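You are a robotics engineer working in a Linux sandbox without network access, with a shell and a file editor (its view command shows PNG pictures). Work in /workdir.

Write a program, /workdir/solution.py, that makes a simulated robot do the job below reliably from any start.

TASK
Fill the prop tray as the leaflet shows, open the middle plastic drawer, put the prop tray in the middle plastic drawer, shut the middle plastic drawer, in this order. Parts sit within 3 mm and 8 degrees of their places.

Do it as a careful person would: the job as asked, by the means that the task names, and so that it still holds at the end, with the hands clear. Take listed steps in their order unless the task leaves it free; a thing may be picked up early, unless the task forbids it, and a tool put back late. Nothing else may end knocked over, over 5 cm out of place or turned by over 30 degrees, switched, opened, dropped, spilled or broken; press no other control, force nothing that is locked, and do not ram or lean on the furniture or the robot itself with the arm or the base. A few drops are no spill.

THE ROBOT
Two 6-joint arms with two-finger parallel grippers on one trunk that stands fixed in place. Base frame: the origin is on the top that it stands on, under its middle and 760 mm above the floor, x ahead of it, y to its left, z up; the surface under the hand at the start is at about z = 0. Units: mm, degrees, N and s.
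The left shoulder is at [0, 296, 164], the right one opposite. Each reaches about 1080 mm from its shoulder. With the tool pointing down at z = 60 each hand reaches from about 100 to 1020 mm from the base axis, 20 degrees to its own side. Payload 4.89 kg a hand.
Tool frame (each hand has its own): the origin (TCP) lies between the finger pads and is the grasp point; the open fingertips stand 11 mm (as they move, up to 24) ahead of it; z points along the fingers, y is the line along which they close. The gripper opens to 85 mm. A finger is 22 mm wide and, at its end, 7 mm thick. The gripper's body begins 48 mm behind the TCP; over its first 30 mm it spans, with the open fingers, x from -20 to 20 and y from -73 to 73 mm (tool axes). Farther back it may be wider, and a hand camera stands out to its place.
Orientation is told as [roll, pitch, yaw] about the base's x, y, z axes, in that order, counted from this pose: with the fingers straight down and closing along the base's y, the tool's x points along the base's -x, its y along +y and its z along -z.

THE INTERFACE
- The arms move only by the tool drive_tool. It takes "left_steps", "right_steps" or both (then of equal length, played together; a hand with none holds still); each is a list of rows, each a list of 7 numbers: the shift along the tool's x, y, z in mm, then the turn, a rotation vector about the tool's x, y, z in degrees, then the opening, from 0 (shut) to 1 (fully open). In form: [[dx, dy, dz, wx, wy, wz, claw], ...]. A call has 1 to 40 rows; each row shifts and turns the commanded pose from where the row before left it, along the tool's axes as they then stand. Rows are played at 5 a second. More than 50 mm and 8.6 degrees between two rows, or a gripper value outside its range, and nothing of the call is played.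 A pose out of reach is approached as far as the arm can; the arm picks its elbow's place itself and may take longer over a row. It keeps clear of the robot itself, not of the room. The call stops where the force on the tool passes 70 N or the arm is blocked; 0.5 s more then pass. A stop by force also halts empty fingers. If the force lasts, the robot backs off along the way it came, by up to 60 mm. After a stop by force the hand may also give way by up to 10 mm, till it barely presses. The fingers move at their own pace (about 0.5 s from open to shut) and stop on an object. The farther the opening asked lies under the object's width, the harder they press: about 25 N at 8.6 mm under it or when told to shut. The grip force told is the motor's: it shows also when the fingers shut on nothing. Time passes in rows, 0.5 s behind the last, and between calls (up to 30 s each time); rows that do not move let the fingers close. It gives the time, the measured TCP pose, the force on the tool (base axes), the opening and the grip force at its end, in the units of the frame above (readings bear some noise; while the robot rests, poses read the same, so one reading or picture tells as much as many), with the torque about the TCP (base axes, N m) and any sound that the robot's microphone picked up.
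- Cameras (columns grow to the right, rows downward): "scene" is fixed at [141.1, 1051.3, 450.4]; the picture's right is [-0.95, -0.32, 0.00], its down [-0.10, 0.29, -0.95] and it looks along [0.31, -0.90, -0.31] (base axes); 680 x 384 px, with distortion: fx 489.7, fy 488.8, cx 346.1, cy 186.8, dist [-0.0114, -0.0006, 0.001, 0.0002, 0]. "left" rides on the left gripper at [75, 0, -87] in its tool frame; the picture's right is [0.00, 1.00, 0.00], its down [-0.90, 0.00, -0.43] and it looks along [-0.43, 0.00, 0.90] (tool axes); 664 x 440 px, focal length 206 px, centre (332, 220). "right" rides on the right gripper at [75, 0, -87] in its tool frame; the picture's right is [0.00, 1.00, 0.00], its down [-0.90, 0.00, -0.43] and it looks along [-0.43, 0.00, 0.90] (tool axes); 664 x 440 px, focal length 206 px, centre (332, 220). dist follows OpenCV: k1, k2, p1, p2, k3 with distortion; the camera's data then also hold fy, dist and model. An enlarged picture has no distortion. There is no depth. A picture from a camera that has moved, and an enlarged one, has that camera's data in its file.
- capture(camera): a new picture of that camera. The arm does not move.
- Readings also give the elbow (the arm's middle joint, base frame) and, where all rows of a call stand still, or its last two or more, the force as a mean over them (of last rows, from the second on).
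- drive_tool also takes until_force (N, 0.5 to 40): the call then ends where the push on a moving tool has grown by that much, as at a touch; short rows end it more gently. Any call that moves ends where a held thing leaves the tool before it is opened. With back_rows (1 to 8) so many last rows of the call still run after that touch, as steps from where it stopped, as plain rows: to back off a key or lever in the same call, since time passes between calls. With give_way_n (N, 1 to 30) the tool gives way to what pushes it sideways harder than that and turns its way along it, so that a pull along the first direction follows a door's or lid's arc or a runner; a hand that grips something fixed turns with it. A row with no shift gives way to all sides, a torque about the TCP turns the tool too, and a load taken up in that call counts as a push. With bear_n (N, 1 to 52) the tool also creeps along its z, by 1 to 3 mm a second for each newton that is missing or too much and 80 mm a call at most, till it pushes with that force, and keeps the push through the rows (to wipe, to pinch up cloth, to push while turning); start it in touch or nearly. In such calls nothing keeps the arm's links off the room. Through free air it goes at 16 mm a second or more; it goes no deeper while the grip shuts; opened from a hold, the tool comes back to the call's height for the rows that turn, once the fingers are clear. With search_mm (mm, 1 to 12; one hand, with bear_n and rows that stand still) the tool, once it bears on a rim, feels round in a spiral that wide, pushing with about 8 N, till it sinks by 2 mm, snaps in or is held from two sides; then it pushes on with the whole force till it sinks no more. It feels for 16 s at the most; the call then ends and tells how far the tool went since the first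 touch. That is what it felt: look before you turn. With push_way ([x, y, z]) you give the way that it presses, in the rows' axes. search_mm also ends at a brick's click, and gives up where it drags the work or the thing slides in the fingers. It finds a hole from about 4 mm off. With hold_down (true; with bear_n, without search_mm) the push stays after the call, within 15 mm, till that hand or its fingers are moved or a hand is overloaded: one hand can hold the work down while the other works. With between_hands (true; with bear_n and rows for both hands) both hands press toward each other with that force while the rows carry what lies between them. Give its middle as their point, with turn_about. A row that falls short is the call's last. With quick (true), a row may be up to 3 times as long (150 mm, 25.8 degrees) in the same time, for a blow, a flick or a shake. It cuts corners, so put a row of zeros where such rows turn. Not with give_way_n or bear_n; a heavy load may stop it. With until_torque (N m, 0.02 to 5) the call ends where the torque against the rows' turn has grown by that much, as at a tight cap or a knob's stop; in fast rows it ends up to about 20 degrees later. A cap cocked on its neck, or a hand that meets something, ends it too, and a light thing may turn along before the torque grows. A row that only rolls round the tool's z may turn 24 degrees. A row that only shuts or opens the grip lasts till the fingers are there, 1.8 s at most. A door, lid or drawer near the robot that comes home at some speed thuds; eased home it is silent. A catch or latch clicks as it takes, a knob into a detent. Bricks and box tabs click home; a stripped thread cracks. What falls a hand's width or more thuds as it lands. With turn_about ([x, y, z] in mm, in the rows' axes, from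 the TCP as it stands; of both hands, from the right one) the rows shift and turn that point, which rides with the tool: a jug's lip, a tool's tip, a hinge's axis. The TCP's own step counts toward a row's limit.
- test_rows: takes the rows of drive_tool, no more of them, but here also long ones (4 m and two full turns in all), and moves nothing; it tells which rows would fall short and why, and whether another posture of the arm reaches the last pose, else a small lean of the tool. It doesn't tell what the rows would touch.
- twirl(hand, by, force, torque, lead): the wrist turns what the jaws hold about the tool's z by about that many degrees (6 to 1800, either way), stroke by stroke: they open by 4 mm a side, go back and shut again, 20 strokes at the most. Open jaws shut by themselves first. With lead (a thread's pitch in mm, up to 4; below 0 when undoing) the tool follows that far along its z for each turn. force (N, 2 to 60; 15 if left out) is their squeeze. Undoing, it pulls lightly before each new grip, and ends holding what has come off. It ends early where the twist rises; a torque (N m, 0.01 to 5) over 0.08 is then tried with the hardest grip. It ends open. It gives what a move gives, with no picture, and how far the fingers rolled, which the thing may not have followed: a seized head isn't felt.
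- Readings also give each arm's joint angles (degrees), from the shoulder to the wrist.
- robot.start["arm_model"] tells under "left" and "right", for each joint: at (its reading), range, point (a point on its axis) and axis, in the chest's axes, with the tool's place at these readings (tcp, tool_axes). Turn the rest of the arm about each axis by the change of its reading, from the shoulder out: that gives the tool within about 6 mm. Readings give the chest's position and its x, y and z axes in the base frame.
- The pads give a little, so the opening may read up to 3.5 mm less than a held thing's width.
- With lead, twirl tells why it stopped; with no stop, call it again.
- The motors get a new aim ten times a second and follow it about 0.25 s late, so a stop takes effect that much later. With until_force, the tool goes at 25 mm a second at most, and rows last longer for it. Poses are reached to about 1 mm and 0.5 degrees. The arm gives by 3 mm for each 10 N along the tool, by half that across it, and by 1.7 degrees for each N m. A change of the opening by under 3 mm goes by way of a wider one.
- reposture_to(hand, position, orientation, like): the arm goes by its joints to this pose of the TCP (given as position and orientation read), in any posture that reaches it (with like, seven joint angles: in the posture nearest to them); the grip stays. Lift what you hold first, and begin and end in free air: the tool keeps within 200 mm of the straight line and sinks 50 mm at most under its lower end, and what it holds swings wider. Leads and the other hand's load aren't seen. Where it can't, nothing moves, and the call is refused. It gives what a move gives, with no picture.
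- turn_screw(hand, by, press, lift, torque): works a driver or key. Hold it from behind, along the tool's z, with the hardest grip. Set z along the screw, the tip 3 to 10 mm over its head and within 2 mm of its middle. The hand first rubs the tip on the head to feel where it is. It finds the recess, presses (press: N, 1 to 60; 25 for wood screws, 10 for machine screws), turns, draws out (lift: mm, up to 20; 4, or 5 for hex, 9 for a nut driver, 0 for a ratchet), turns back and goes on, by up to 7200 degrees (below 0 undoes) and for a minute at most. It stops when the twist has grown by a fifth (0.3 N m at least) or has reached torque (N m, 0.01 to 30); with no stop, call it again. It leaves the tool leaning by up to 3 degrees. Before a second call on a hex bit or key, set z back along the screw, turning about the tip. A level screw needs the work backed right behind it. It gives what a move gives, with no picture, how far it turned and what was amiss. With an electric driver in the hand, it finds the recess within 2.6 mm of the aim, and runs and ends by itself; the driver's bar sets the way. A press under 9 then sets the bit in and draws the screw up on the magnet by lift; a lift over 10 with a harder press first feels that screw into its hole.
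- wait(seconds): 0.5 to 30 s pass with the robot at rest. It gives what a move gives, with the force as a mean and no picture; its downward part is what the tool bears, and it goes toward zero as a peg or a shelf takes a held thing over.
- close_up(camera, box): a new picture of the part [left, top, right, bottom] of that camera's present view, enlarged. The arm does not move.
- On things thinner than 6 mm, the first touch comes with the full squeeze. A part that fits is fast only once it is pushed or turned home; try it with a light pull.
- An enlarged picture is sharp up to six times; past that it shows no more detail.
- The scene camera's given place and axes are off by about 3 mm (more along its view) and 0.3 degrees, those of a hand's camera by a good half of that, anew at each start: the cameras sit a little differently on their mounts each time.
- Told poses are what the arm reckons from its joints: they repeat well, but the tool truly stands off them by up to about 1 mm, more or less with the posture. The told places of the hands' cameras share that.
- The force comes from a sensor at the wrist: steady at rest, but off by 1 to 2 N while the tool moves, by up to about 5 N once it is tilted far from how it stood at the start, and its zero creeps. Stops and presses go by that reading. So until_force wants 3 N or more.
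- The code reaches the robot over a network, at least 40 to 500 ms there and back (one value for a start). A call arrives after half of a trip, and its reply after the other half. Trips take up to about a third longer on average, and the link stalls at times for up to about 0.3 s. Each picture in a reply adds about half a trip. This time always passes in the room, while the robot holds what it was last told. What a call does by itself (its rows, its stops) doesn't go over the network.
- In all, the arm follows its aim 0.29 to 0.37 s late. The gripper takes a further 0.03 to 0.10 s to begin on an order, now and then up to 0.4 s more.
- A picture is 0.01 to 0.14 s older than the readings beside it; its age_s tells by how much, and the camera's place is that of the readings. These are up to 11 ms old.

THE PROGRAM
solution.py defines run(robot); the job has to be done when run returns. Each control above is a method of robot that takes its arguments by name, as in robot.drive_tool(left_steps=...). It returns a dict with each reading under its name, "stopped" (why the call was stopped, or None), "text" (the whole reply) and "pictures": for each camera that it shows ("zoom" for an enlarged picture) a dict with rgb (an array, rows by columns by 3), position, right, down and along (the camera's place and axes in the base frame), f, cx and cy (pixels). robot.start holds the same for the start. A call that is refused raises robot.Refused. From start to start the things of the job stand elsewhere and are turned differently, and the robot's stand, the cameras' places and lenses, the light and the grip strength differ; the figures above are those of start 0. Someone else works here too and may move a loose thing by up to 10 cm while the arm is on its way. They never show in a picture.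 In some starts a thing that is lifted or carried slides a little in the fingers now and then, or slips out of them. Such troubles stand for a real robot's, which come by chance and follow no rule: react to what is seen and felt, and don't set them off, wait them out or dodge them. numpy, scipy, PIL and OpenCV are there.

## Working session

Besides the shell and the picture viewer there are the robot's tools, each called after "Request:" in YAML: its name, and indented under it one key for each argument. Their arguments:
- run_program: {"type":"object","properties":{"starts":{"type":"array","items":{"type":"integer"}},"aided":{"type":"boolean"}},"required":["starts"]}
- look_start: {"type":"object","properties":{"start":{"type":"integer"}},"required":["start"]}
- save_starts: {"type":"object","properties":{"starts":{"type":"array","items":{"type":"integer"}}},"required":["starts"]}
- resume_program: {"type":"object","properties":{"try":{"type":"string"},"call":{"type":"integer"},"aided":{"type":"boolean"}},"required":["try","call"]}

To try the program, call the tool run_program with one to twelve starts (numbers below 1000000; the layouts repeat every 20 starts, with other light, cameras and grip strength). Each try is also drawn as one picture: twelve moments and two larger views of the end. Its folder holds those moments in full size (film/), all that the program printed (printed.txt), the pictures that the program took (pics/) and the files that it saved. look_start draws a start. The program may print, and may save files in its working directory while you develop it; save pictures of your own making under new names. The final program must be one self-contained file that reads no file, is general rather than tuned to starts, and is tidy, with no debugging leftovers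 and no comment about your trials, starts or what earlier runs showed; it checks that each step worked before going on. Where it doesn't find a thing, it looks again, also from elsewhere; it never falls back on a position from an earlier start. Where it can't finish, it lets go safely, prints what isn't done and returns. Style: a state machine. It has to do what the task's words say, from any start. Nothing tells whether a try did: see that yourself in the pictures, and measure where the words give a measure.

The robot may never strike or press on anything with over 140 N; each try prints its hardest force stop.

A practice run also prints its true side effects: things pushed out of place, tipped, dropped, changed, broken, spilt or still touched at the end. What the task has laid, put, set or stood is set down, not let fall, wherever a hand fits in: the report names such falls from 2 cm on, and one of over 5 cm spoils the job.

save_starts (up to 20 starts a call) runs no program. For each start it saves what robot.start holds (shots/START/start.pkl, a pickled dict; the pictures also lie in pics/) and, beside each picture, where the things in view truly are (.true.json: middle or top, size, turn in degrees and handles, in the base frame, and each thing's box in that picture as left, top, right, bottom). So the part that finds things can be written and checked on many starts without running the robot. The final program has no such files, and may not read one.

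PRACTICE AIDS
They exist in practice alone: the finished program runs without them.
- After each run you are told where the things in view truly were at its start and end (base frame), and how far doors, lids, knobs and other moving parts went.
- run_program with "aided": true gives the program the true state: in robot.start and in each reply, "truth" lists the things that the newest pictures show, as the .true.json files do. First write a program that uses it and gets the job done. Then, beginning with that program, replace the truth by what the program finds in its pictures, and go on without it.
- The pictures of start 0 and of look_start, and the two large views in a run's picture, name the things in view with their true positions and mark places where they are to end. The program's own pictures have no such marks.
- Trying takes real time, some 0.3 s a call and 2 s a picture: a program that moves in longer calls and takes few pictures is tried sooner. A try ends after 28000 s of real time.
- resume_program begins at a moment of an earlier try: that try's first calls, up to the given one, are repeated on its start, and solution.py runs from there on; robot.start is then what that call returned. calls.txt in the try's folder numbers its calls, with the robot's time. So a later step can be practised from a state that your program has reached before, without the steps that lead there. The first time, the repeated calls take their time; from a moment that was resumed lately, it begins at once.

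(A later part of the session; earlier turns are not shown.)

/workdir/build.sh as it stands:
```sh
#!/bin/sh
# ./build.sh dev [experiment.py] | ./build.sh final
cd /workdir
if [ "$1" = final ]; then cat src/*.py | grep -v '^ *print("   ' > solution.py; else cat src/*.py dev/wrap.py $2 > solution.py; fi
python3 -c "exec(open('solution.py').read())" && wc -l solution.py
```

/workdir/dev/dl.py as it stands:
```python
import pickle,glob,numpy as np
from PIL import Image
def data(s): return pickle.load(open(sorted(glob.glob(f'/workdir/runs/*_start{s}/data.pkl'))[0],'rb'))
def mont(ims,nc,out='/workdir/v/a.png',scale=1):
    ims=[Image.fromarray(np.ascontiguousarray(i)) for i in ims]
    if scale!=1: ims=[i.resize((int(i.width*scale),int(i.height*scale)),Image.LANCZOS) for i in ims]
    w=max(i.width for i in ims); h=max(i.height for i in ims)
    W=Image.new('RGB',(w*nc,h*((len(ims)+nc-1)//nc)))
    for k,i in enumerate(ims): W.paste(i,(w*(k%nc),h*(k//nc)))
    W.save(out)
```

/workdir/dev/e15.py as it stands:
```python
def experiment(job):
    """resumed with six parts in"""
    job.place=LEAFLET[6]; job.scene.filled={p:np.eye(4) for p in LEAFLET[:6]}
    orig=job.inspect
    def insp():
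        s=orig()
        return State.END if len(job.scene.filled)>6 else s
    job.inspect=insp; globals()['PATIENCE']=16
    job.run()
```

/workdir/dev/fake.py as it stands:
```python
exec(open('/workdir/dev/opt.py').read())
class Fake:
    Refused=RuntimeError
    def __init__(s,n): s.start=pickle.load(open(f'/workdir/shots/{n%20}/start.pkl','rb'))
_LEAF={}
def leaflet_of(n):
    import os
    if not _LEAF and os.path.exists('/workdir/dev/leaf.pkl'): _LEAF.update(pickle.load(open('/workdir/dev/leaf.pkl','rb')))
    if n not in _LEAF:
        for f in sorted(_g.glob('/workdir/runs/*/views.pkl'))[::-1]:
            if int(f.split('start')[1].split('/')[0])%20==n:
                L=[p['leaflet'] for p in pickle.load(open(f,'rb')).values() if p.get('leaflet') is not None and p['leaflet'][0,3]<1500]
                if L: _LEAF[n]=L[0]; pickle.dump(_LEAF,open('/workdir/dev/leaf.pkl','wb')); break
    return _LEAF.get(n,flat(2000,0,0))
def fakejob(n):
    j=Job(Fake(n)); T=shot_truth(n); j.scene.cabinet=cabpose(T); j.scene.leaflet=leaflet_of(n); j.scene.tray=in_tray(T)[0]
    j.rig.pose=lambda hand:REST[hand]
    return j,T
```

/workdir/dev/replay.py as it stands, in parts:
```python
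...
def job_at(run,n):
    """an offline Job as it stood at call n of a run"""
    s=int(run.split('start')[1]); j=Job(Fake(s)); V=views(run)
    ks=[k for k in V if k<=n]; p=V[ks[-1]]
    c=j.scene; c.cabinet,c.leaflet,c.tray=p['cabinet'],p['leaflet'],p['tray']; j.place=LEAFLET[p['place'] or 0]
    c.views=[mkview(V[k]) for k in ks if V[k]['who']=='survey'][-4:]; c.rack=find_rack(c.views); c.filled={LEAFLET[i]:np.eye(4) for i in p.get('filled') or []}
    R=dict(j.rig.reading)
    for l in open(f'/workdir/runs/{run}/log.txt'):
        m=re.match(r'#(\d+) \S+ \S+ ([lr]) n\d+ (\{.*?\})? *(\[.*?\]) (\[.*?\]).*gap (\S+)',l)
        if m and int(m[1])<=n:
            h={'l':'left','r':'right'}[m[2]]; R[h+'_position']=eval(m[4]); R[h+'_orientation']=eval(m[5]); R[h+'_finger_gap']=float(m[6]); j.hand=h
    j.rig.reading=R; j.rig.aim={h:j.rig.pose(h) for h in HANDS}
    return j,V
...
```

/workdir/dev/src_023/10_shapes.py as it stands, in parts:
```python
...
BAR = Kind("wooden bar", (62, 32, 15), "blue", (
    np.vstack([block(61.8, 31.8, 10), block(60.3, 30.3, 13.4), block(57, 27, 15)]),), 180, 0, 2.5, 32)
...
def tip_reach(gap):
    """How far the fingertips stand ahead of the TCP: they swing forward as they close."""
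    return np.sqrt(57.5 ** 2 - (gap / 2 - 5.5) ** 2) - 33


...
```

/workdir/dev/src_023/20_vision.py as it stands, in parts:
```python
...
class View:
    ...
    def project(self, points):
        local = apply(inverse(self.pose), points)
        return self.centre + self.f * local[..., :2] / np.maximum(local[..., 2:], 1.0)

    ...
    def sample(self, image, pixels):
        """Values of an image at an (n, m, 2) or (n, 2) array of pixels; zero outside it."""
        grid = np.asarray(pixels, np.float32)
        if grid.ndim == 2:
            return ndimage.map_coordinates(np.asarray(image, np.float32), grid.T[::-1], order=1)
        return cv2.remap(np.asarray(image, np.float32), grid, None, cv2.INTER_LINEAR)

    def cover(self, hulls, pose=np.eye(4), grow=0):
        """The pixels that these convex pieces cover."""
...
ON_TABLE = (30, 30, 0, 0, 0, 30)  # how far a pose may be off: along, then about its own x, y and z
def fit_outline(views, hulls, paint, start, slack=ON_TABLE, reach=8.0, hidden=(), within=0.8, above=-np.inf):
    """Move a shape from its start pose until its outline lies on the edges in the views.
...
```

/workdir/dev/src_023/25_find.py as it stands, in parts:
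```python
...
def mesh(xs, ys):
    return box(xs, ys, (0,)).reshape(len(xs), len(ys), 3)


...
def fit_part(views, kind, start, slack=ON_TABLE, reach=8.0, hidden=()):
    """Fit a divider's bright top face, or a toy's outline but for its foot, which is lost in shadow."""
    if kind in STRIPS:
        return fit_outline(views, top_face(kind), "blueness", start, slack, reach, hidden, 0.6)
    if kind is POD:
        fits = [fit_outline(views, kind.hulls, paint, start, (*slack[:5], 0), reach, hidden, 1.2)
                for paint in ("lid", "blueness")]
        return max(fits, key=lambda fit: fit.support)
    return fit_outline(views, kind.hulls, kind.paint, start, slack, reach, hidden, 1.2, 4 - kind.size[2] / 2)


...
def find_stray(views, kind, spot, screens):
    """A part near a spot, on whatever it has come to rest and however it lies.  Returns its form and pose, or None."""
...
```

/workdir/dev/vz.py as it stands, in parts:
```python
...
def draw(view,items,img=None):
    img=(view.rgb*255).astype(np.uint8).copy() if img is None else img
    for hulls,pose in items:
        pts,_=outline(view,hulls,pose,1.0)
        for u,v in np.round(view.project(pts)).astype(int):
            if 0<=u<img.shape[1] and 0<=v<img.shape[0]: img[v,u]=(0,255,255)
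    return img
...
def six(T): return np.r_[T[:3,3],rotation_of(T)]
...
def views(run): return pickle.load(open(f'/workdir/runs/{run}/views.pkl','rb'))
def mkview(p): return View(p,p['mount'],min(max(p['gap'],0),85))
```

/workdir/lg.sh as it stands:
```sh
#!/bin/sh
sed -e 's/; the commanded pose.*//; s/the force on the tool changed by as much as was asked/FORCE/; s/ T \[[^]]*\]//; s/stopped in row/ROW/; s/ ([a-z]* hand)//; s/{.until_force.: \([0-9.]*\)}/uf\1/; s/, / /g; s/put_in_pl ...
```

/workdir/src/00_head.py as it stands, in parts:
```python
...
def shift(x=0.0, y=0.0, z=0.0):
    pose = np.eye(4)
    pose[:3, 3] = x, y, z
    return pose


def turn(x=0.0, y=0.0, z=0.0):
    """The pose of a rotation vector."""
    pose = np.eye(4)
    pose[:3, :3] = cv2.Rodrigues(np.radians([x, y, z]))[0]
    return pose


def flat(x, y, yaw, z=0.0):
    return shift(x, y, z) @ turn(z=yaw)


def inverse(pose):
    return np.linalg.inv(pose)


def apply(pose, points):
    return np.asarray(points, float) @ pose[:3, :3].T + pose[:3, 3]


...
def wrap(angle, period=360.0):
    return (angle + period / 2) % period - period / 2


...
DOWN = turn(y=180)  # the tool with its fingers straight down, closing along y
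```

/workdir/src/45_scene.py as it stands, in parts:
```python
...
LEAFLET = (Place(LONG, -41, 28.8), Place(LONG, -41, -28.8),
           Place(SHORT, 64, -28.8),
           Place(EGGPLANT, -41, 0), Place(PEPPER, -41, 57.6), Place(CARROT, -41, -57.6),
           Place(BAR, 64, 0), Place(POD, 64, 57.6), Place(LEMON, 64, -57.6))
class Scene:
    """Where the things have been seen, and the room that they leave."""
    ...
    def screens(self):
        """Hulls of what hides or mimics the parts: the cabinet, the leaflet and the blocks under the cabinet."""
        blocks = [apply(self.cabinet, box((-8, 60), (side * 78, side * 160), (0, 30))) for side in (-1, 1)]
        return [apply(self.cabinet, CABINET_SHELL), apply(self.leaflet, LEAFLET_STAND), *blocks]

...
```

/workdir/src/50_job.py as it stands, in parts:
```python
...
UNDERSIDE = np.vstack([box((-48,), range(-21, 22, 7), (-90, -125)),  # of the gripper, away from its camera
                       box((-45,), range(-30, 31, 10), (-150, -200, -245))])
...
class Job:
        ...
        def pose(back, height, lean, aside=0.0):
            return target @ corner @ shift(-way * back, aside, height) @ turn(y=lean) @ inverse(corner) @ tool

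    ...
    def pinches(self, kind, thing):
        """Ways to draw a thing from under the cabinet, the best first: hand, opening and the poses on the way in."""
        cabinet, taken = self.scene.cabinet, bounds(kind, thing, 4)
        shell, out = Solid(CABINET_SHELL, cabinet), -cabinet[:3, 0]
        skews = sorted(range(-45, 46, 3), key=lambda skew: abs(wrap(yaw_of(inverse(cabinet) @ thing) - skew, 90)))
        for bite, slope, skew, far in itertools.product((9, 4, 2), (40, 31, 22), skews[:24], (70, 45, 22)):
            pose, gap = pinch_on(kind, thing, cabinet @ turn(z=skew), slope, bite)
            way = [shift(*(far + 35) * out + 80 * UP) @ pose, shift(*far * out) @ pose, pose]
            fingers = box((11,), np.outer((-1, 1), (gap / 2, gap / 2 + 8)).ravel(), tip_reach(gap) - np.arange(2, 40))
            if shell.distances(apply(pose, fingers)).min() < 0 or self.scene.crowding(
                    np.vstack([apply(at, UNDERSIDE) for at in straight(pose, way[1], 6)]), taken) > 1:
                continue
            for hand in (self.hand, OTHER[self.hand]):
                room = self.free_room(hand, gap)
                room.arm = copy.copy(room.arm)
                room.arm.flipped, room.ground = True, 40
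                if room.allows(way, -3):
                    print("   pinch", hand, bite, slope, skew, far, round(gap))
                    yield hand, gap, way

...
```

View /workdir/v/a.png

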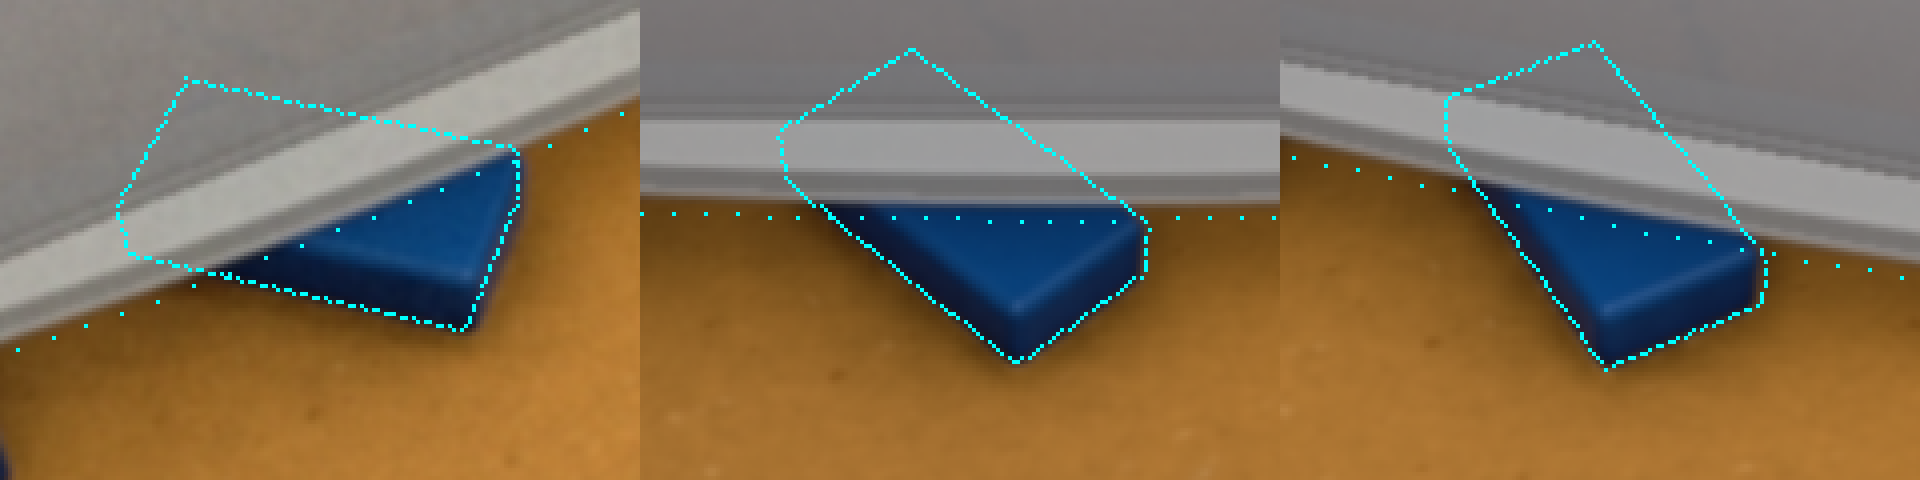

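```bash
cd /workdir && cat > dev/t43.py <<'E'
exec(open('/workdir/dev/vz.py').read())
exec(open('/workdir/dev/replay.py').read())
V=views('024_start32')
sc=Scene(); p=V[86]; sc.cabinet,sc.leaflet,sc.tray=p['cabinet'],p['leaflet'],p['tray']
vs=[mkview(V[k]) for k in (81,84,86)]
for v in vs: v.open&=~v.cover(sc.screens(),grow=1); v.shades['dark']=-v.shades['redness']
for paint in ('blue','thing','coolness','dark'):
  for sub in (vs,vs[:1],vs[1:2],vs[2:]):
    f=fit_outline(sub,BAR.hulls,paint,flat(649,-392,5,7.5),ON_TABLE,8,(),1.2); print(paint,six(f.pose),f.support,f.seen)
ims=[]
T=flat(649,-392,5,7.5)
for v in vs:
    im=draw(v,[(BAR.hulls,T)],np.clip(v.rgb**.5*255,0,255).astype(np.uint8))
    u,w=np.round(v.project(f.pose[:3,3])).astype(int)
    ims.append(cv2.resize(im[w-30:w+50,u-53:u+53],None,fx=6,fy=6,interpolation=cv2.INTER_NEAREST))
cv2.imwrite('v/a.png',np.hstack(ims)[...,::-1])
E
python3 dev/t43.py
```

```text
blue [ 651.62 -393.2     7.5     0.      0.      5.4 ] 0.8446601941747572 0.3678571428571429
blue [ 652.55 -392.89    7.5     0.      0.      5.4 ] 0.875 0.3333333333333333
blue [ 651.25 -393.71    7.5     0.      0.      5.6 ] 0.8888888888888888 0.3829787234042553
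blue [ 652.14 -397.21    7.5     0.      0.      5.57] 0.75 0.3516483516483517
thing [ 651.31 -392.75    7.5     0.      0.      5.5 ] 0.8878504672897196 0.3821428571428571
thing [ 649.57 -392.96    7.5     0.      0.      5.41] 1.0 0.3541666666666667
thing [ 651.07 -392.96    7.5     0.      0.      5.63] 1.0 0.39361702127659576
thing [ 651.61 -392.48    7.5     0.      0.      5.66] 0.9722222222222222 0.4
coolness [ 651.36 -392.76    7.5     0.      0.      5.53] 1.0 0.375
coolness [ 649.66 -392.96    7.5     0.      0.      5.47] 1.0 0.3541666666666667
coolness [ 651.14 -392.97    7.5     0.      0.      5.63] 1.0 0.39361702127659576
coolness [ 651.67 -392.49    7.5     0.      0.      5.62] 0.9722222222222222 0.4
dark [ 651.88 -392.97    7.5     0.      0.      5.75] 0.9902912621359223 0.3678571428571429
dark [ 652.58 -392.97    7.5     0.      0.      5.76] 0.9375 0.3333333333333333
dark [ 651.44 -393.21    7.5     0.      0.      5.58] 1.0 0.3829787234042553
dark [ 651.95 -392.71    7.5     0.      0.      5.73] 1.0 0.3888888888888889
```

View /workdir/v/a.png

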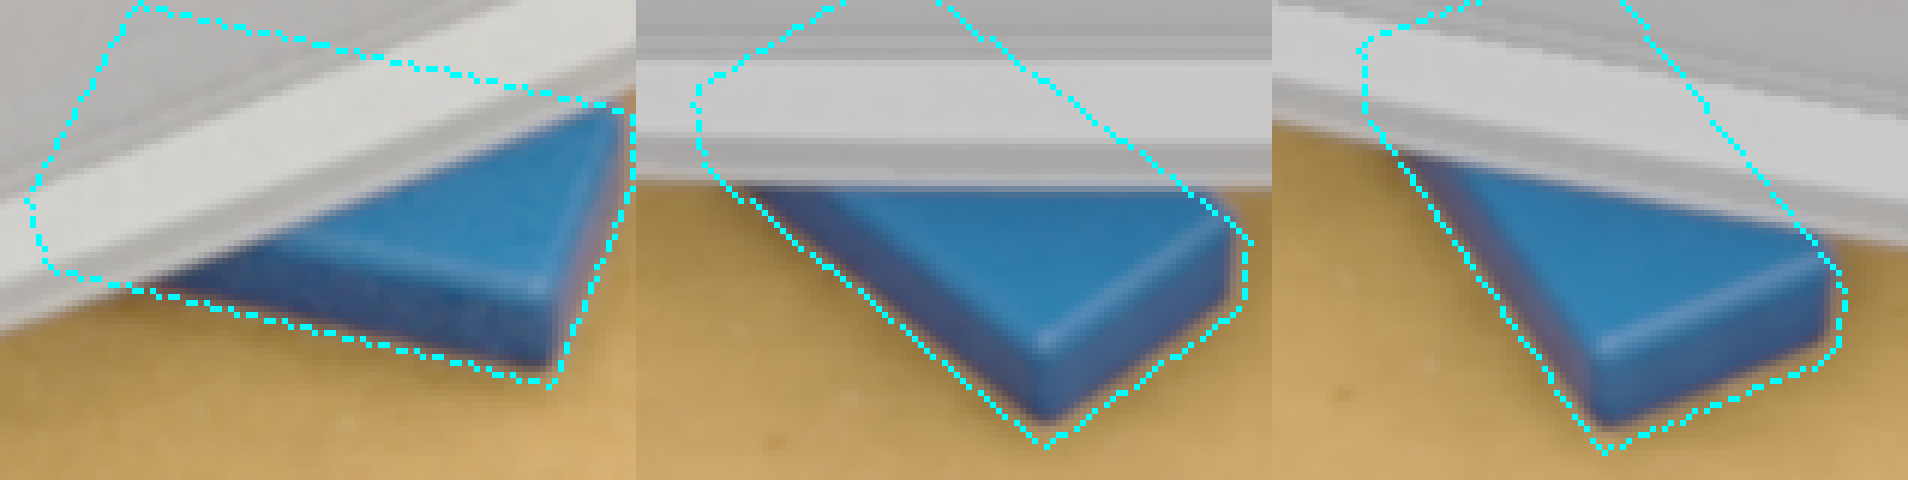

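```bash
cd /workdir && cat dev/ed.py && cat dev/t42.py && python3 - <<'E'
exec(open('dev/ed.py').read())
sub('''    return fit_outline(views, kind.hulls, kind.paint, start, slack, reach, hidden, 1.2, 4 - kind.size[2] / 2)
''','''    fit = fit_outline(views, kind.hulls, kind.paint, start, slack, reach, hidden, 1.2, 4 - kind.size[2] / 2)
    return fit if fit.seen > 0.1 else fit_outline(views, kind.hulls, kind.paint, start, slack, reach, hidden, 1.2)
''')
sub('''or a toy's outline but for its foot, which is lost in shadow."""''','''or a toy's outline; its shadowed foot counts only if little else shows."""''')
E
```

```text
import glob
def sub(old,new):
    hits=[f for f in sorted(glob.glob('/workdir/src/*.py')) if old in open(f).read()]
    assert len(hits)==1 and open(hits[0]).read().count(old)==1,(hits,old)
    s=open(hits[0]).read(); open(hits[0],'w').write(s.replace(old,new))
def span(a,b,new):
    hits=[f for f in sorted(glob.glob('/workdir/src/*.py')) if a in open(f).read()]
    assert len(hits)==1 and open(hits[0]).read().count(a)==1,(hits,a)
    s=open(hits[0]).read(); i=s.index(a); j=s.index(b,i+1) if b else len(s); open(hits[0],'w').write(s[:i]+new+s[j:])
exec(open('dev/replay.py').read())
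j,V=job_at('022_start32',207); T=flat(649,-392,5,7.5); C=j.scene.cabinet
j.place=LEAFLET[6]
P={h:flat(580, 60 * SIDE[h], -55 * SIDE[h], 480) @ sloped(10) @ turn(z=-90 * SIDE[h]) for h in HANDS}
for h in HANDS:
    for tw in (0,180):
      for f in (False,True):
        j.rig.arms[h].flipped=f; r=j.free_room(h,85); print(h,tw,f,why(r,P[h]@turn(z=tw)), '' if f else len(r.route(REST[h],P[h]@turn(z=tw)) or []))
    j.rig.arms[h].flipped=False
for T2 in (T, shift(*-22*C[:3,0])@T,shift(*-44*C[:3,0])@T):
    print('under',j.scene.under_cabinet(apply(T2,BAR.points)))
    for h,gap,way in itertools.islice(j.pinches(BAR,T2),2):
        j.rig.arms[h].flipped=True; r=j.free_room(h,gap); print('     ',[len(r.route(P[h]@turn(z=tw),way[0]) or []) for tw in (0,180)],why(r,way[2])); j.rig.arms[h].flipped=False
```

```bash
cd /workdir && sed -i "s/c.views=\[mkview(V\[k\]) for k in ks if V\[k\]\['who'\]=='survey'\]\[-4:\]/c.views=[mkview(V[k]) for k in ks if V[k]['who'].split('\/')[-1]=='survey' and V[k]['f']<210][-4:]/" dev/replay.py && cat > dev/t44.py <<'E'
exec(open('/workdir/dev/replay.py').read())
j,V=job_at('024_start32',26); sc=j.scene; j.place=LEAFLET[6]
vs=[mkview(V[k]) for k in (21,24,26)]
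st=find_stray(vs,BAR,sc.cabinet[:3,3],sc.screens()); print(six(st[1]), six(inverse(sc.cabinet)@st[1]))
sc.views=sc.views+vs
for T in (st[1],flat(649,-392,5,7.5)):
    print('--')
    for h,gap,way in itertools.islice(j.pinches(BAR,T),6):
        print(six(inverse(sc.cabinet)@way[2]@shift(z=tip_reach(gap))))
E
python3 dev/t44.py
```

```text
   stray [(0.79, 15, np.float64(651.3), np.float64(-393.1), np.float64(7.5))]
[ 651.31 -393.13    7.5     0.      0.      5.31] [41.24 17.32  7.5   0.    0.   43.47]
--
--
   pinch right 4 22 9 70 50
[  27.69    5.48    9.49 -144.75  -11.39  -97.63]
   pinch left 4 22 9 70 50
[  27.69    5.48    9.49 -144.75  -11.39  -97.63]
   pinch right 4 22 9 45 50
[  27.69    5.48    9.49 -144.75  -11.39  -97.63]
   pinch left 4 22 9 45 50
[  27.69    5.48    9.49 -144.75  -11.39  -97.63]
   pinch right 4 22 9 22 50
[  27.69    5.48    9.49 -144.75  -11.39  -97.63]
   pinch left 4 22 9 22 50
[  27.69    5.48    9.49 -144.75  -11.39  -97.63]
```

```bash
cd /workdir && python3 - <<'E'
exec(open('dev/ed.py').read())
sub("itertools.product((9, 4, 2), (40, 31, 22), skews[:24], (70, 45, 22))","itertools.product((9, 5, 3, 1, -1), (40, 31, 22), skews[:24], (70, 45, 22))")
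E
cat >> dev/t44.py <<'E'
C=sc.cabinet
g=apply(C,mesh(np.arange(120,-330,-.6),np.arange(200,-200,-.6)))
ims=[]
h,gap,way=next(j.pinches(BAR,st[1]))
for v in (sc.views[3],sc.views[2],vs[2]):
    im=(v.sample(v.rgb,v.project(g))*255).astype(np.uint8).copy()
    for at,col in ((way[2],(0,255,0)),(way[1],(0,0,255))):
        for x,y,z in apply(inverse(C)@at,UNDERSIDE):
            cv2.circle(im,(int((200-y)/.6),int((120-x)/.6)),2,col,-1)
        print(apply(inverse(C)@at,UNDERSIDE)[[0,1,14,15,16]])
    ims.append(im)
cv2.imwrite('v/a.png',np.hstack(ims)[...,::-1])
E
python3 dev/t44.py
```

```text
   stray [(0.79, 15, np.float64(651.3), np.float64(-393.1), np.float64(7.5))]
[ 651.31 -393.13    7.5     0.      0.      5.31] [41.24 17.32  7.5   0.    0.   43.47]
--
   pinch right 1 22 9 70 49
[  27.56    4.61    9.49 -144.75  -11.39  -97.63]
   pinch left 1 22 9 70 49
[  27.56    4.61    9.49 -144.75  -11.39  -97.63]
   pinch right 1 22 9 45 49
[  27.56    4.61    9.49 -144.75  -11.39  -97.63]
   pinch left 1 22 9 45 49
[  27.56    4.61    9.49 -144.75  -11.39  -97.63]
   pinch right 1 22 9 22 49
[  27.56    4.61    9.49 -144.75  -11.39  -97.63]
   pinch left 1 22 9 22 49
[  27.56    4.61    9.49 -144.75  -11.39  -97.63]
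--
   pinch right 3 22 12 22 48
[  25.84    4.04    9.49 -143.13  -15.04  -96.54]
   pinch right 3 22 9 70 50
[  26.74    5.03    9.49 -144.75  -11.39  -97.63]
   pinch left 3 22 9 70 50
[  26.74    5.03    9.49 -144.75  -11.39  -97.63]
   pinch right 3 22 9 45 50
[  26.74    5.03    9.49 -144.75  -11.39  -97.63]
   pinch left 3 22 9 45 50
[  26.74    5.03    9.49 -144.75  -11.39  -97.63]
   pinch right 3 22 9 22 50
[  26.74    5.03    9.49 -144.75  -11.39  -97.63]
   pinch right 1 22 9 70 49
[[ -95.44    6.4     6.69]
 [-127.49    1.32   19.8 ]
 [-150.69    6.76   31.95]
 [-196.47   -0.49   50.68]
 [-237.68   -7.02   67.53]]
[[-165.44    6.4     6.69]
 [-197.49    1.32   19.8 ]
 [-220.69    6.76   31.95]
 [-266.47   -0.49   50.68]
 [-307.68   -7.02   67.53]]
[[ -95.44    6.4     6.69]
 [-127.49    1.32   19.8 ]
 [-150.69    6.76   31.95]
 [-196.47   -0.49   50.68]
 [-237.68   -7.02   67.53]]
[[-165.44    6.4     6.69]
 [-197.49    1.32   19.8 ]
 [-220.69    6.76   31.95]
 [-266.47   -0.49   50.68]
 [-307.68   -7.02   67.53]]
[[ -95.44    6.4     6.69]
 [-127.49    1.32   19.8 ]
 [-150.69    6.76   31.95]
 [-196.47   -0.49   50.68]
 [-237.68   -7.02   67.53]]
[[-165.44    6.4     6.69]
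 [-197.49    1.32   19.8 ]
 [-220.69    6.76   31.95]
 [-266.47   -0.49   50.68]
 [-307.68   -7.02   67.53]]
```

View /workdir/v/a.png

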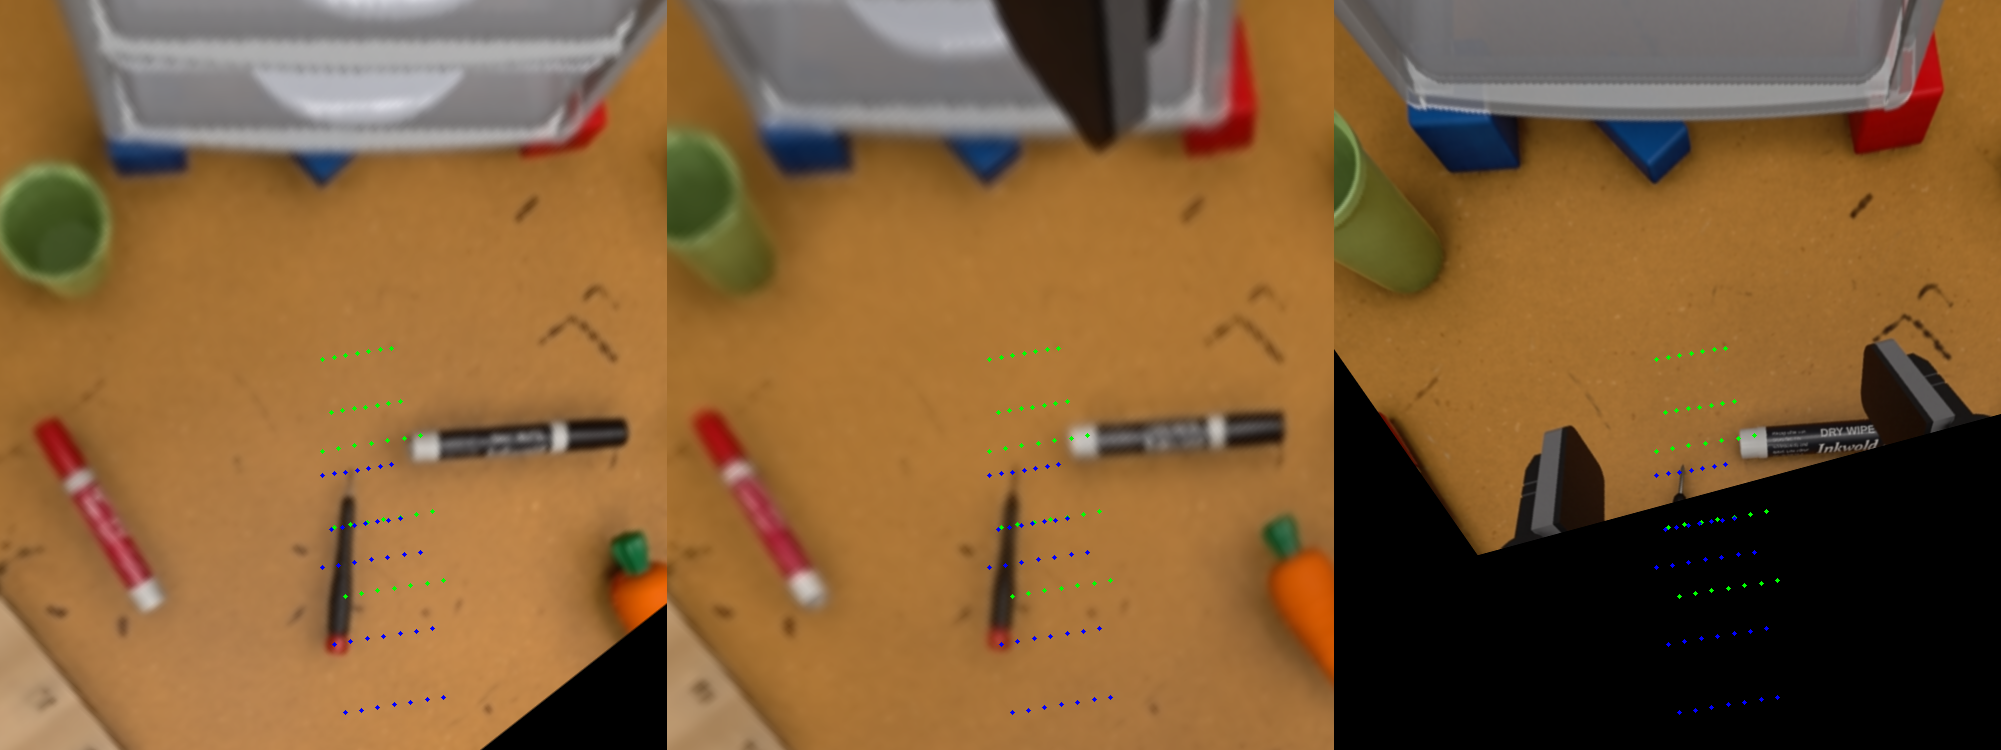

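```bash
cd /workdir && python3 - <<'E'
exec(open('dev/ed.py').read())
sub("skews[:24], (70, 45, 22))","skews[:24], (55, 25))")
E
./build.sh dev dev/e15.py
```

```text
1961 solution.py
```

Request:
resume_program:
  try: "022_start32"
  call: 225
  aided: true

```text
start 32: the program ran to its end; ended at 608 s after 80 calls; force stops 0; side effects: none; picture: runs/025_start32/film.png
truly, at the start (base frame, mm): prop tray middle [203.0, -91.0, 28.0], turned -132.0 degrees; long divider middle [435.0, -10.0, 22.0], turned -91.0 degrees; long divider middle [480.0, -11.0, 22.0], turned -91.0 degrees; short divider middle [525.0, -11.0, 22.0], turned -91.0 degrees; toy carrot middle [296.0, -373.0, 20.0], turned -12.0 degrees; toy eggplant middle [214.0, -474.0, 16.0], turned 57.0 degrees; toy pepper middle [537.0, -382.0, 22.0], turned -110.0 degrees; toy lemon middle [472.0, -570.0, 25.0], turned 34.0 degrees; flat wooden bar middle [649.0, -392.0, 8.0], turned 5.0 degrees; coffee pod middle [342.0, -480.0, 22.0], turned -53.0 degrees; toy carrot middle [217.0, 200.0, 20.0], turned -159.0 degrees; toy eggplant middle [425.0, 295.0, 16.0], turned -176.0 degrees; toy lemon middle [295.0, 299.0, 25.0], turned 64.0 degrees; coffee pod middle [418.0, 129.0, 22.0], turned 89.0 degrees; middle plastic drawer middle [741.0, -487.0, 136.0], slid to 0.0 (shut 0.0, open 210.0); middle plastic drawer inside top [704.0, -457.0, 122.0], turned -128.0 degrees
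truly, at the end (base frame, mm): prop tray middle [201.0, -95.0, 28.0], turned -132.0 degrees; long divider middle [207.0, -46.0, 14.0], turned -132.0 degrees; long divider middle [250.0, -83.0, 14.0], turned -132.0 degrees; toy carrot middle [296.0, -373.0, 20.0], turned -12.0 degrees; toy eggplant middle [214.0, -474.0, 16.0], turned 57.0 degrees; toy pepper middle [271.0, -104.0, 26.0], turned -132.0 degrees; toy lemon middle [472.0, -570.0, 25.0], turned 34.0 degrees; flat wooden bar middle [649.0, -392.0, 8.0], turned 5.0 degrees; coffee pod middle [342.0, -480.0, 22.0], turned -53.0 degrees; toy carrot middle [186.0, -27.0, 24.0], turned -132.0 degrees; toy eggplant middle [228.0, -66.0, 20.0], turned -132.0 degrees; toy lemon middle [295.0, 299.0, 25.0], turned 64.0 degrees; coffee pod middle [418.0, 129.0, 22.0], turned 89.0 degrees; middle plastic drawer middle [741.0, -487.0, 136.0], slid to 0.0 (shut 0.0, open 210.0); middle plastic drawer inside top [704.0, -457.0, 122.0], turned -128.0 degrees; prop leaflet middle [674.0, 308.0, 133.0], turned -106.0 degrees
truly, parts that move: middle plastic drawer slides from 0 (shut) to 210 (open) mm: 0 at the start, 0 to 0 on the way, 0 at the end; top plastic drawer slides from 0 (shut) to 210 (open) mm: 0 at the start, 0 to 0 on the way, 0 at the end
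PICK: no wooden bar is in sight and in reach
DRAW_OUT: the wrist has not turned over
RECOVER: the wrist has not turned over
RECOVER: the wrist has not turned over
RECOVER: the wrist has not turned over
RECOVER: the wrist has not turned over
RECOVER: the wrist has not turned over
RECOVER: the wrist has not turned over
RECOVER: the wrist has not turned over
RECOVER: the wrist has not turned over
RECOVER: the wrist has not turned over
RECOVER: the wrist has not turned over
WITHDRAW: no way for the right hand
Not done: the wooden bar is not in its place; the coffee pod is not in its place; the lemon is not in its place; the tray is not in the drawer
```

```bash
cd /workdir && ./lg.sh 025_start32 | grep -v '^     off' | sed -n 42,64p; ls runs/025_start32; sed -n 250,262p runs/025_start32/calls.txt | cut -c1-400
```

```text
   stray [(0.78 15 np.float64(651.8) np.float64(-393.2) np.float64(7.5))]
   state PICK
   state DRAW_OUT
   pinch right 1 22 9 55 49
#27 517.7 experiment/draw_out/turn_wrist/bring/travel r n16  [580.9 -60.7 479.9] [-79.9 -0.2 145.0] F [-3.7 -0.1 -2.3] gap 85.0 0.1 
#29 524.4 experiment/draw_out/bring/grip r n2  [581.2 -60.5 479.8] [-79.9 -0.3 144.9] F [-3.6 -0.9 -1.8] gap 49.1 0.0 
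#30 528.7 experiment/draw_out/bring/travel r n17  [545.4 -330.2 97.4] [-0.6 67.9 150.5] F [-2.6 -1.0 -3.2] gap 49.1 0.0 
#31 532.9 experiment/draw_out/come_down/feel_to r n17 uf5.0 [573.1 -351.1 22.1] [0.2 68.3 151.3] F [-2.5 -1.1 -3.3] gap 49.1 0.0 
#32 534.0 experiment/draw_out/come_down/feel_to r n1 uf5.0 [573.3 -351.0 18.5] [0.1 68.1 151.1] F [-3.2 -0.8 -1.6] gap 49.1 0.0 
#33 535.3 experiment/draw_out r n37 uf3.5 [573.4 -351.2 18.5] [0.0 68.1 151.0] F [-3.4 -1.8 -2.2] gap 49.1 0.1 ROW 3: FORCE
#34 536.8 experiment/draw_out/grip r n2  [572.8 -351.0 18.9] [0.0 68.3 151.0] F [-5.0 -1.5 3.3] gap 27.7 1.1 
#35 537.9 experiment/draw_out r n1 uf6 [572.8 -351.0 18.9] [0.0 68.5 150.9] F [-3.7 -1.2 6.4] gap 27.7 2.5 
#36 539.8 experiment/draw_out/grip r n2  [572.6 -350.9 18.9] [0.0 68.6 151.0] F [-2.7 -1.2 -3.3] gap 49.1 0.1 
#37 544.3 experiment/draw_out/feel_to r n18 uf5.0 [545.7 -330.4 95.9] [0.2 67.9 151.1] F [-2.2 -1.3 -3.8] gap 49.1 0.0 
#38 545.8 experiment/draw_out/turn_wrist/bring/grip r n2  [545.7 -330.4 95.9] [0.2 67.9 151.2] F [-1.7 -1.2 -3.7] gap 85.0 0.1 
#39 550.1 experiment/draw_out/turn_wrist/bring/travel r n17  [582.3 -61.3 480.3] [-79.8 -0.3 144.9] F [-4.0 -0.6 -3.2] gap 85.0 0.0 
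DRAW_OUT: the wrist has not turned over
   state RECOVER
#41 552.4 experiment/recover/grip r n2  [582.4 -61.3 480.2] [-79.8 -0.3 144.9] F [-3.7 -0.7 -2.7] gap 85.0 0.1 
#42 554.1 experiment/recover/glide r n4 uf15 [582.4 -61.3 480.2] [-79.8 -0.3 144.9] F [-3.8 -0.8 -2.4] gap 85.0 0.1 
#43 555.8 experiment/recover/turn_wrist/bring/travel r n4  [579.6 -59.9 480.2] [-80.2 0.0 144.9] F [-4.0 -0.4 -2.4] gap 85.0 0.1 
RECOVER: the wrist has not turned over
   state RECOVER
calls.txt
film
film.png
log.txt
pics
printed.txt
solution.py
views.pkl
250 510.5 s drive_tool
251 510.8 s close_up
252 517.7 s drive_tool
253 522.8 s reposture_to
254 524.4 s drive_tool
255 528.7 s drive_tool
256 532.9 s drive_tool
257 534.0 s drive_tool
258 535.3 s drive_tool
259 536.8 s drive_tool
260 537.9 s drive_tool
261 539.8 s drive_tool
262 544.3 s drive_tool
```

View /workdir/runs/025_start32/film.png

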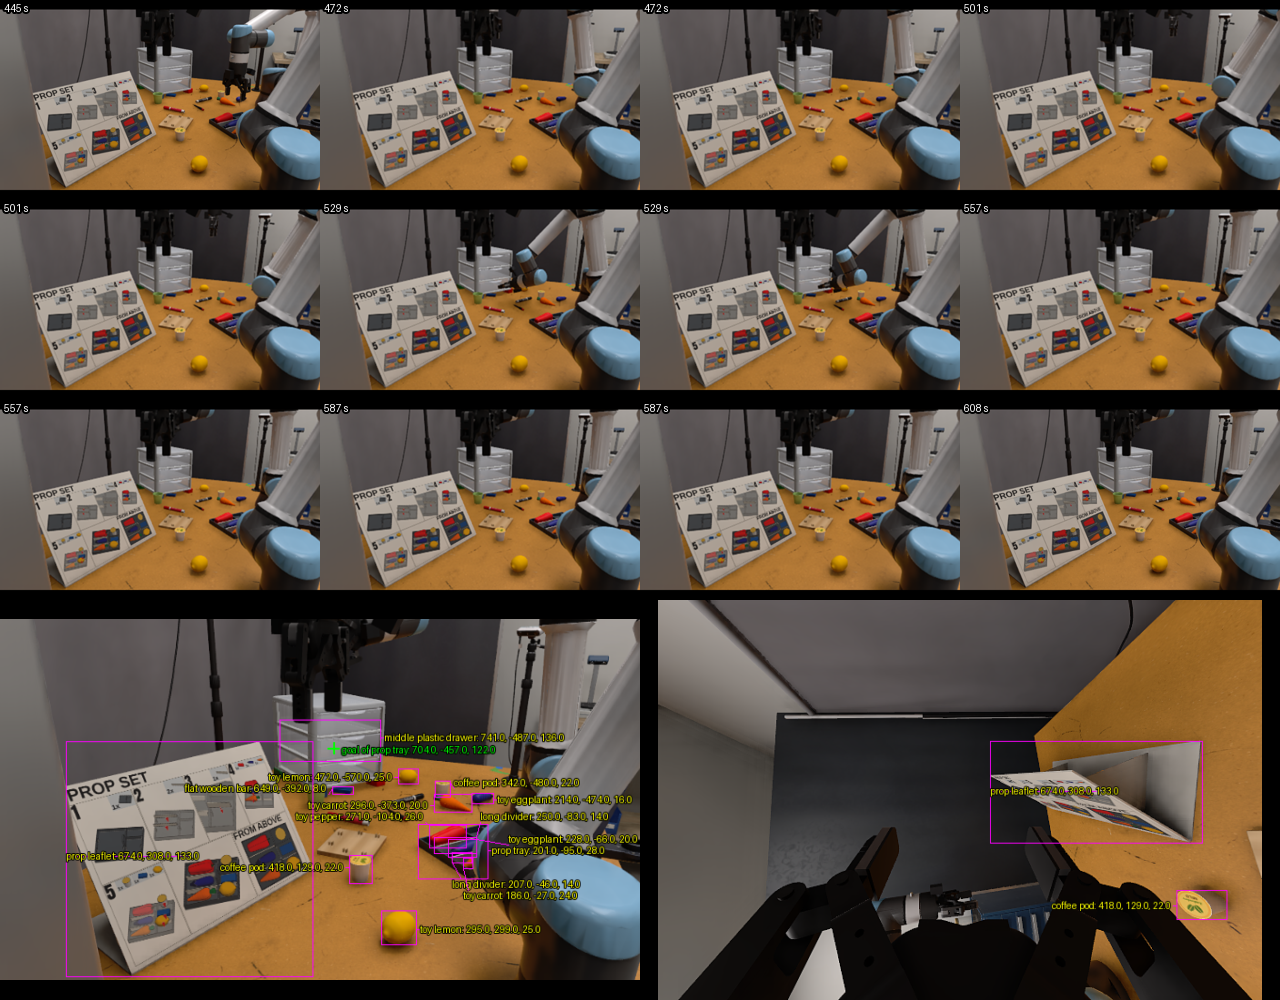

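```bash
cd /workdir && grep '^#3[0-7] ' runs/025_start32/log.txt | cut -c1-250; cat > dev/e16.py <<'E'
def experiment(job):
    r=job.rig.robot; R=r.start
    print(R['right_joint angles'], R['arm_model']['right']['range'])
    *arm,p,s,ro=R['right_joint angles']
    for like in ([*arm,p+180,-s,wrap(ro+180)],[*arm,p-180,-s,wrap(ro+180)],[arm[0],-20,0,100,p+180,-s,0]):
        try:
            R=r.reposture_to(hand='right',position=R['right_position'],orientation=R['right_orientation'],like=like)
            print(np.round(like),R['right_joint angles']); print(R['text'][:190].replace('\n',' '))
        except r.Refused as e: print(like,e)
        if R['right_joint angles'][5]>0: break
E
./build.sh dev dev/e16.py
```

```text
#30 528.7 experiment/draw_out/bring/travel r n17  [545.4, -330.2, 97.4] [-0.6, 67.9, 150.5] F [-2.6, -1.0, -3.2] T [-0.22, -0.52, 0.28] gap 49.1 0.0 
#31 532.9 experiment/draw_out/come_down/feel_to r n17 {'until_force': 5.0} [573.1, -351.1, 22.1] [0.2, 68.3, 151.3] F [-2.5, -1.1, -3.3] T [-0.21, -0.48, 0.32] gap 49.1 0.0 
#32 534.0 experiment/draw_out/come_down/feel_to r n1 {'until_force': 5.0} [573.3, -351.0, 18.5] [0.1, 68.1, 151.1] F [-3.2, -0.8, -1.6] T [-0.18, -0.51, 0.32] gap 49.1 0.0 
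#33 535.3 experiment/draw_out r n37 {'until_force': 3.5} [573.4, -351.2, 18.5] [0.0, 68.1, 151.0] F [-3.4, -1.8, -2.2] T [-0.22, -0.6, 0.42] gap 49.1 0.1 stopped in row 3 (right hand): the force on the tool changed by as much as was asked; the comman
#34 536.8 experiment/draw_out/grip r n2  [572.8, -351.0, 18.9] [0.0, 68.3, 151.0] F [-5.0, -1.5, 3.3] T [-0.3, -0.56, 0.26] gap 27.7 1.1 
#35 537.9 experiment/draw_out r n1 {'until_force': 6} [572.8, -351.0, 18.9] [0.0, 68.5, 150.9] F [-3.7, -1.2, 6.4] T [-0.33, -0.55, 0.21] gap 27.7 2.5 
#36 539.8 experiment/draw_out/grip r n2  [572.6, -350.9, 18.9] [0.0, 68.6, 151.0] F [-2.7, -1.2, -3.3] T [-0.22, -0.53, 0.32] gap 49.1 0.1 
#37 544.3 experiment/draw_out/feel_to r n18 {'until_force': 5.0} [545.7, -330.4, 95.9] [0.2, 67.9, 151.1] F [-2.2, -1.3, -3.8] T [-0.23, -0.56, 0.29] gap 49.1 0.0 
1962 solution.py
```

Request:
resume_program:
  try: "025_start32"
  call: 264
  aided: true

```text
start 32: the program ran to its end; ended at 553 s after 3 calls; force stops 0; side effects: none; picture: runs/026_start32/film.png
truly, at the start (base frame, mm): prop tray middle [203.0, -91.0, 28.0], turned -132.0 degrees; long divider middle [435.0, -10.0, 22.0], turned -91.0 degrees; long divider middle [480.0, -11.0, 22.0], turned -91.0 degrees; short divider middle [525.0, -11.0, 22.0], turned -91.0 degrees; toy carrot middle [296.0, -373.0, 20.0], turned -12.0 degrees; toy eggplant middle [214.0, -474.0, 16.0], turned 57.0 degrees; toy pepper middle [537.0, -382.0, 22.0], turned -110.0 degrees; toy lemon middle [472.0, -570.0, 25.0], turned 34.0 degrees; flat wooden bar middle [649.0, -392.0, 8.0], turned 5.0 degrees; coffee pod middle [342.0, -480.0, 22.0], turned -53.0 degrees; toy carrot middle [217.0, 200.0, 20.0], turned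 -159.0 degrees; toy eggplant middle [425.0, 295.0, 16.0], turned -176.0 degrees; toy lemon middle [295.0, 299.0, 25.0], turned 64.0 degrees; coffee pod middle [418.0, 129.0, 22.0], turned 89.0 degrees; middle plastic drawer middle [741.0, -487.0, 136.0], slid to 0.0 (shut 0.0, open 210.0); middle plastic drawer inside top [704.0, -457.0, 122.0], turned -128.0 degrees
truly, at the end (base frame, mm): prop tray middle [201.0, -95.0, 28.0], turned -132.0 degrees; long divider middle [207.0, -46.0, 14.0], turned -132.0 degrees; long divider middle [250.0, -83.0, 14.0], turned -132.0 degrees; short divider middle [137.0, -124.0, 14.0], turned -132.0 degrees; toy carrot middle [296.0, -373.0, 20.0], turned -12.0 degrees; toy eggplant middle [214.0, -474.0, 16.0], turned 57.0 degrees; toy pepper middle [271.0, -104.0, 26.0], turned -132.0 degrees; toy lemon middle [472.0, -570.0, 25.0], turned 34.0 degrees; flat wooden bar middle [649.0, -392.0, 8.0], turned 5.0 degrees; coffee pod middle [342.0, -480.0, 22.0], turned -53.0 degrees; toy carrot middle [186.0, -27.0, 24.0], turned -132.0 degrees; toy eggplant middle [228.0, -66.0, 20.0], turned -132.0 degrees; toy lemon middle [295.0, 299.0, 25.0], turned 64.0 degrees; coffee pod middle [418.0, 129.0, 22.0], turned 89.0 degrees; middle plastic drawer middle [741.0, -487.0, 136.0], slid to 0.0 (shut 0.0, open 210.0); middle plastic drawer inside top [704.0, -457.0, 122.0], turned -128.0 degrees
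truly, parts that move: middle plastic drawer slides from 0 (shut) to 210 (open) mm: 0 at the start, 0 to 0 on the way, 0 at the end
[4.3, 4.5, 0.0, 80.8, -20.6, -40.4, 78.1] [[-170.0, 170.0], [-95.0, 112.0], [0.0, 0.0], [2.0, 164.0], [-66.0, 273.0], [-170.0, 170.0], [-175.0, 175.0]]
[   4.    4.    0.   81.  159.   40. -102.] [4.3, 4.5, 0.0, 80.8, -20.5, -40.4, 78.1]
time_s: 551.1 left_position: [381.3, 430.6, 399.4] left_orientation: [0.1, -0.1, 0.0] left_contact_force: [0.5, -0.4, 0.3] left_wrist_torque: [0.05, 0.06, 0.02] left_finger_gap: 85.0 left_gr
[   4.    4.    0.   81. -201.   40. -102.] [4.3, 4.5, 0.0, 80.8, -20.5, -40.4, 78.1]
time_s: 552.2 left_position: [381.3, 430.6, 399.3] left_orientation: [0.1, -0.1, 0.0] left_contact_force: [0.4, -0.5, 0.4] left_wrist_torque: [0.06, 0.04, 0.01] left_finger_gap: 85.0 left_gr
[  4. -20.   0. 100. 159.  40.   0.] [4.3, 4.5, 0.0, 80.8, -20.5, -40.4, 78.1]
time_s: 553.3 left_position: [381.3, 430.6, 399.4] left_orientation: [0.1, -0.1, 0.0] left_contact_force: [0.5, -0.2, 0.6] left_wrist_torque: [0.01, 0.06, 0.02] left_finger_gap: 85.0 left_gr
```

```bash
cd /workdir && cat > dev/e16.py <<'E'
def experiment(job):
    r=job.rig.robot; R=r.start
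    *arm,p,s,ro=R['right_joint angles']
    P=job.rig.pose('right')
    def eul(T): return [float(v) for v in Rotation.from_matrix((T@DOWN)[:3,:3]).as_euler('xyz',degrees=True)]
    for T,like in ((P,[4,8,0,100,180,40,-102]),(shift(z=-20)@P,[4,8,0,100,180,40,-102]),(P@turn(z=60),[4,8,0,100,180,40,-102]),(P@turn(z=-60),[4,8,0,100,180,40,-102]),(flat(520,-100,0,400)@turn(x=40)@DOWN,[4,0,0,90,90,50,0]),(flat(520,-150,0,400)@DOWN,[4,0,0,90,90,90,0])):
        try:
            R=r.reposture_to(hand='right',position=[float(v) for v in T[:3,3]],orientation=eul(T),like=like)
            print(R['time_s'],R['right_joint angles']); print('  ',R['text'][-400:])
        except r.Refused as e: print(like,e)
        if R['right_joint angles'][5]>0: break
E
./build.sh dev dev/e16.py
```

```text
1963 solution.py
```

Request:
resume_program:
  try: "025_start32"
  call: 264
  aided: true

```text
start 32: the program ran to its end; ended at 561 s after 5 calls; force stops 0; side effects: none; picture: runs/027_start32/film.png
truly, at the start (base frame, mm): prop tray middle [203.0, -91.0, 28.0], turned -132.0 degrees; long divider middle [435.0, -10.0, 22.0], turned -91.0 degrees; long divider middle [480.0, -11.0, 22.0], turned -91.0 degrees; short divider middle [525.0, -11.0, 22.0], turned -91.0 degrees; toy carrot middle [296.0, -373.0, 20.0], turned -12.0 degrees; toy eggplant middle [214.0, -474.0, 16.0], turned 57.0 degrees; toy pepper middle [537.0, -382.0, 22.0], turned -110.0 degrees; toy lemon middle [472.0, -570.0, 25.0], turned 34.0 degrees; flat wooden bar middle [649.0, -392.0, 8.0], turned 5.0 degrees; coffee pod middle [342.0, -480.0, 22.0], turned -53.0 degrees; toy carrot middle [217.0, 200.0, 20.0], turned -159.0 degrees; toy eggplant middle [425.0, 295.0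, 16.0], turned -176.0 degrees; toy lemon middle [295.0, 299.0, 25.0], turned 64.0 degrees; coffee pod middle [418.0, 129.0, 22.0], turned 89.0 degrees; middle plastic drawer middle [741.0, -487.0, 136.0], slid to 0.0 (shut 0.0, open 210.0); middle plastic drawer inside top [704.0, -457.0, 122.0], turned -128.0 degrees
truly, at the end (base frame, mm): prop tray middle [201.0, -95.0, 28.0], turned -132.0 degrees; long divider middle [207.0, -46.0, 14.0], turned -132.0 degrees; long divider middle [250.0, -83.0, 14.0], turned -132.0 degrees; short divider middle [137.0, -124.0, 14.0], turned -132.0 degrees; toy carrot middle [296.0, -373.0, 20.0], turned -12.0 degrees; toy eggplant middle [214.0, -474.0, 16.0], turned 57.0 degrees; toy pepper middle [271.0, -104.0, 26.0], turned -132.0 degrees; toy lemon middle [472.0, -570.0, 25.0], turned 34.0 degrees; flat wooden bar middle [649.0, -392.0, 8.0], turned 5.0 degrees; coffee pod middle [342.0, -480.0, 22.0], turned -53.0 degrees; toy carrot middle [186.0, -27.0, 24.0], turned -132.0 degrees; toy eggplant middle [228.0, -66.0, 20.0], turned -132.0 degrees; toy lemon middle [295.0, 299.0, 25.0], turned 64.0 degrees; coffee pod middle [418.0, 129.0, 22.0], turned 89.0 degrees; middle plastic drawer middle [741.0, -487.0, 136.0], slid to 0.0 (shut 0.0, open 210.0); middle plastic drawer inside top [704.0, -457.0, 122.0], turned -128.0 degrees
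truly, parts that move: middle plastic drawer slides from 0 (shut) to 210 (open) mm: 0 at the start, 0 to 0 on the way, 0 at the end
551.1 [4.3, 4.5, 0.0, 80.8, -20.5, -40.4, 78.1]
552.3 [4.3, 4.4, 0.0, 84.0, -17.4, -40.4, 78.2]
554.5 [4.4, 4.5, 0.0, 80.8, -20.5, -40.6, 138.0]
557.9 [4.4, 4.4, 0.0, 81.0, -20.3, -40.6, 18.5]
561.2 [3.7, -2.8, 0.0, 93.9, 93.7, 50.1, 4.5]
```

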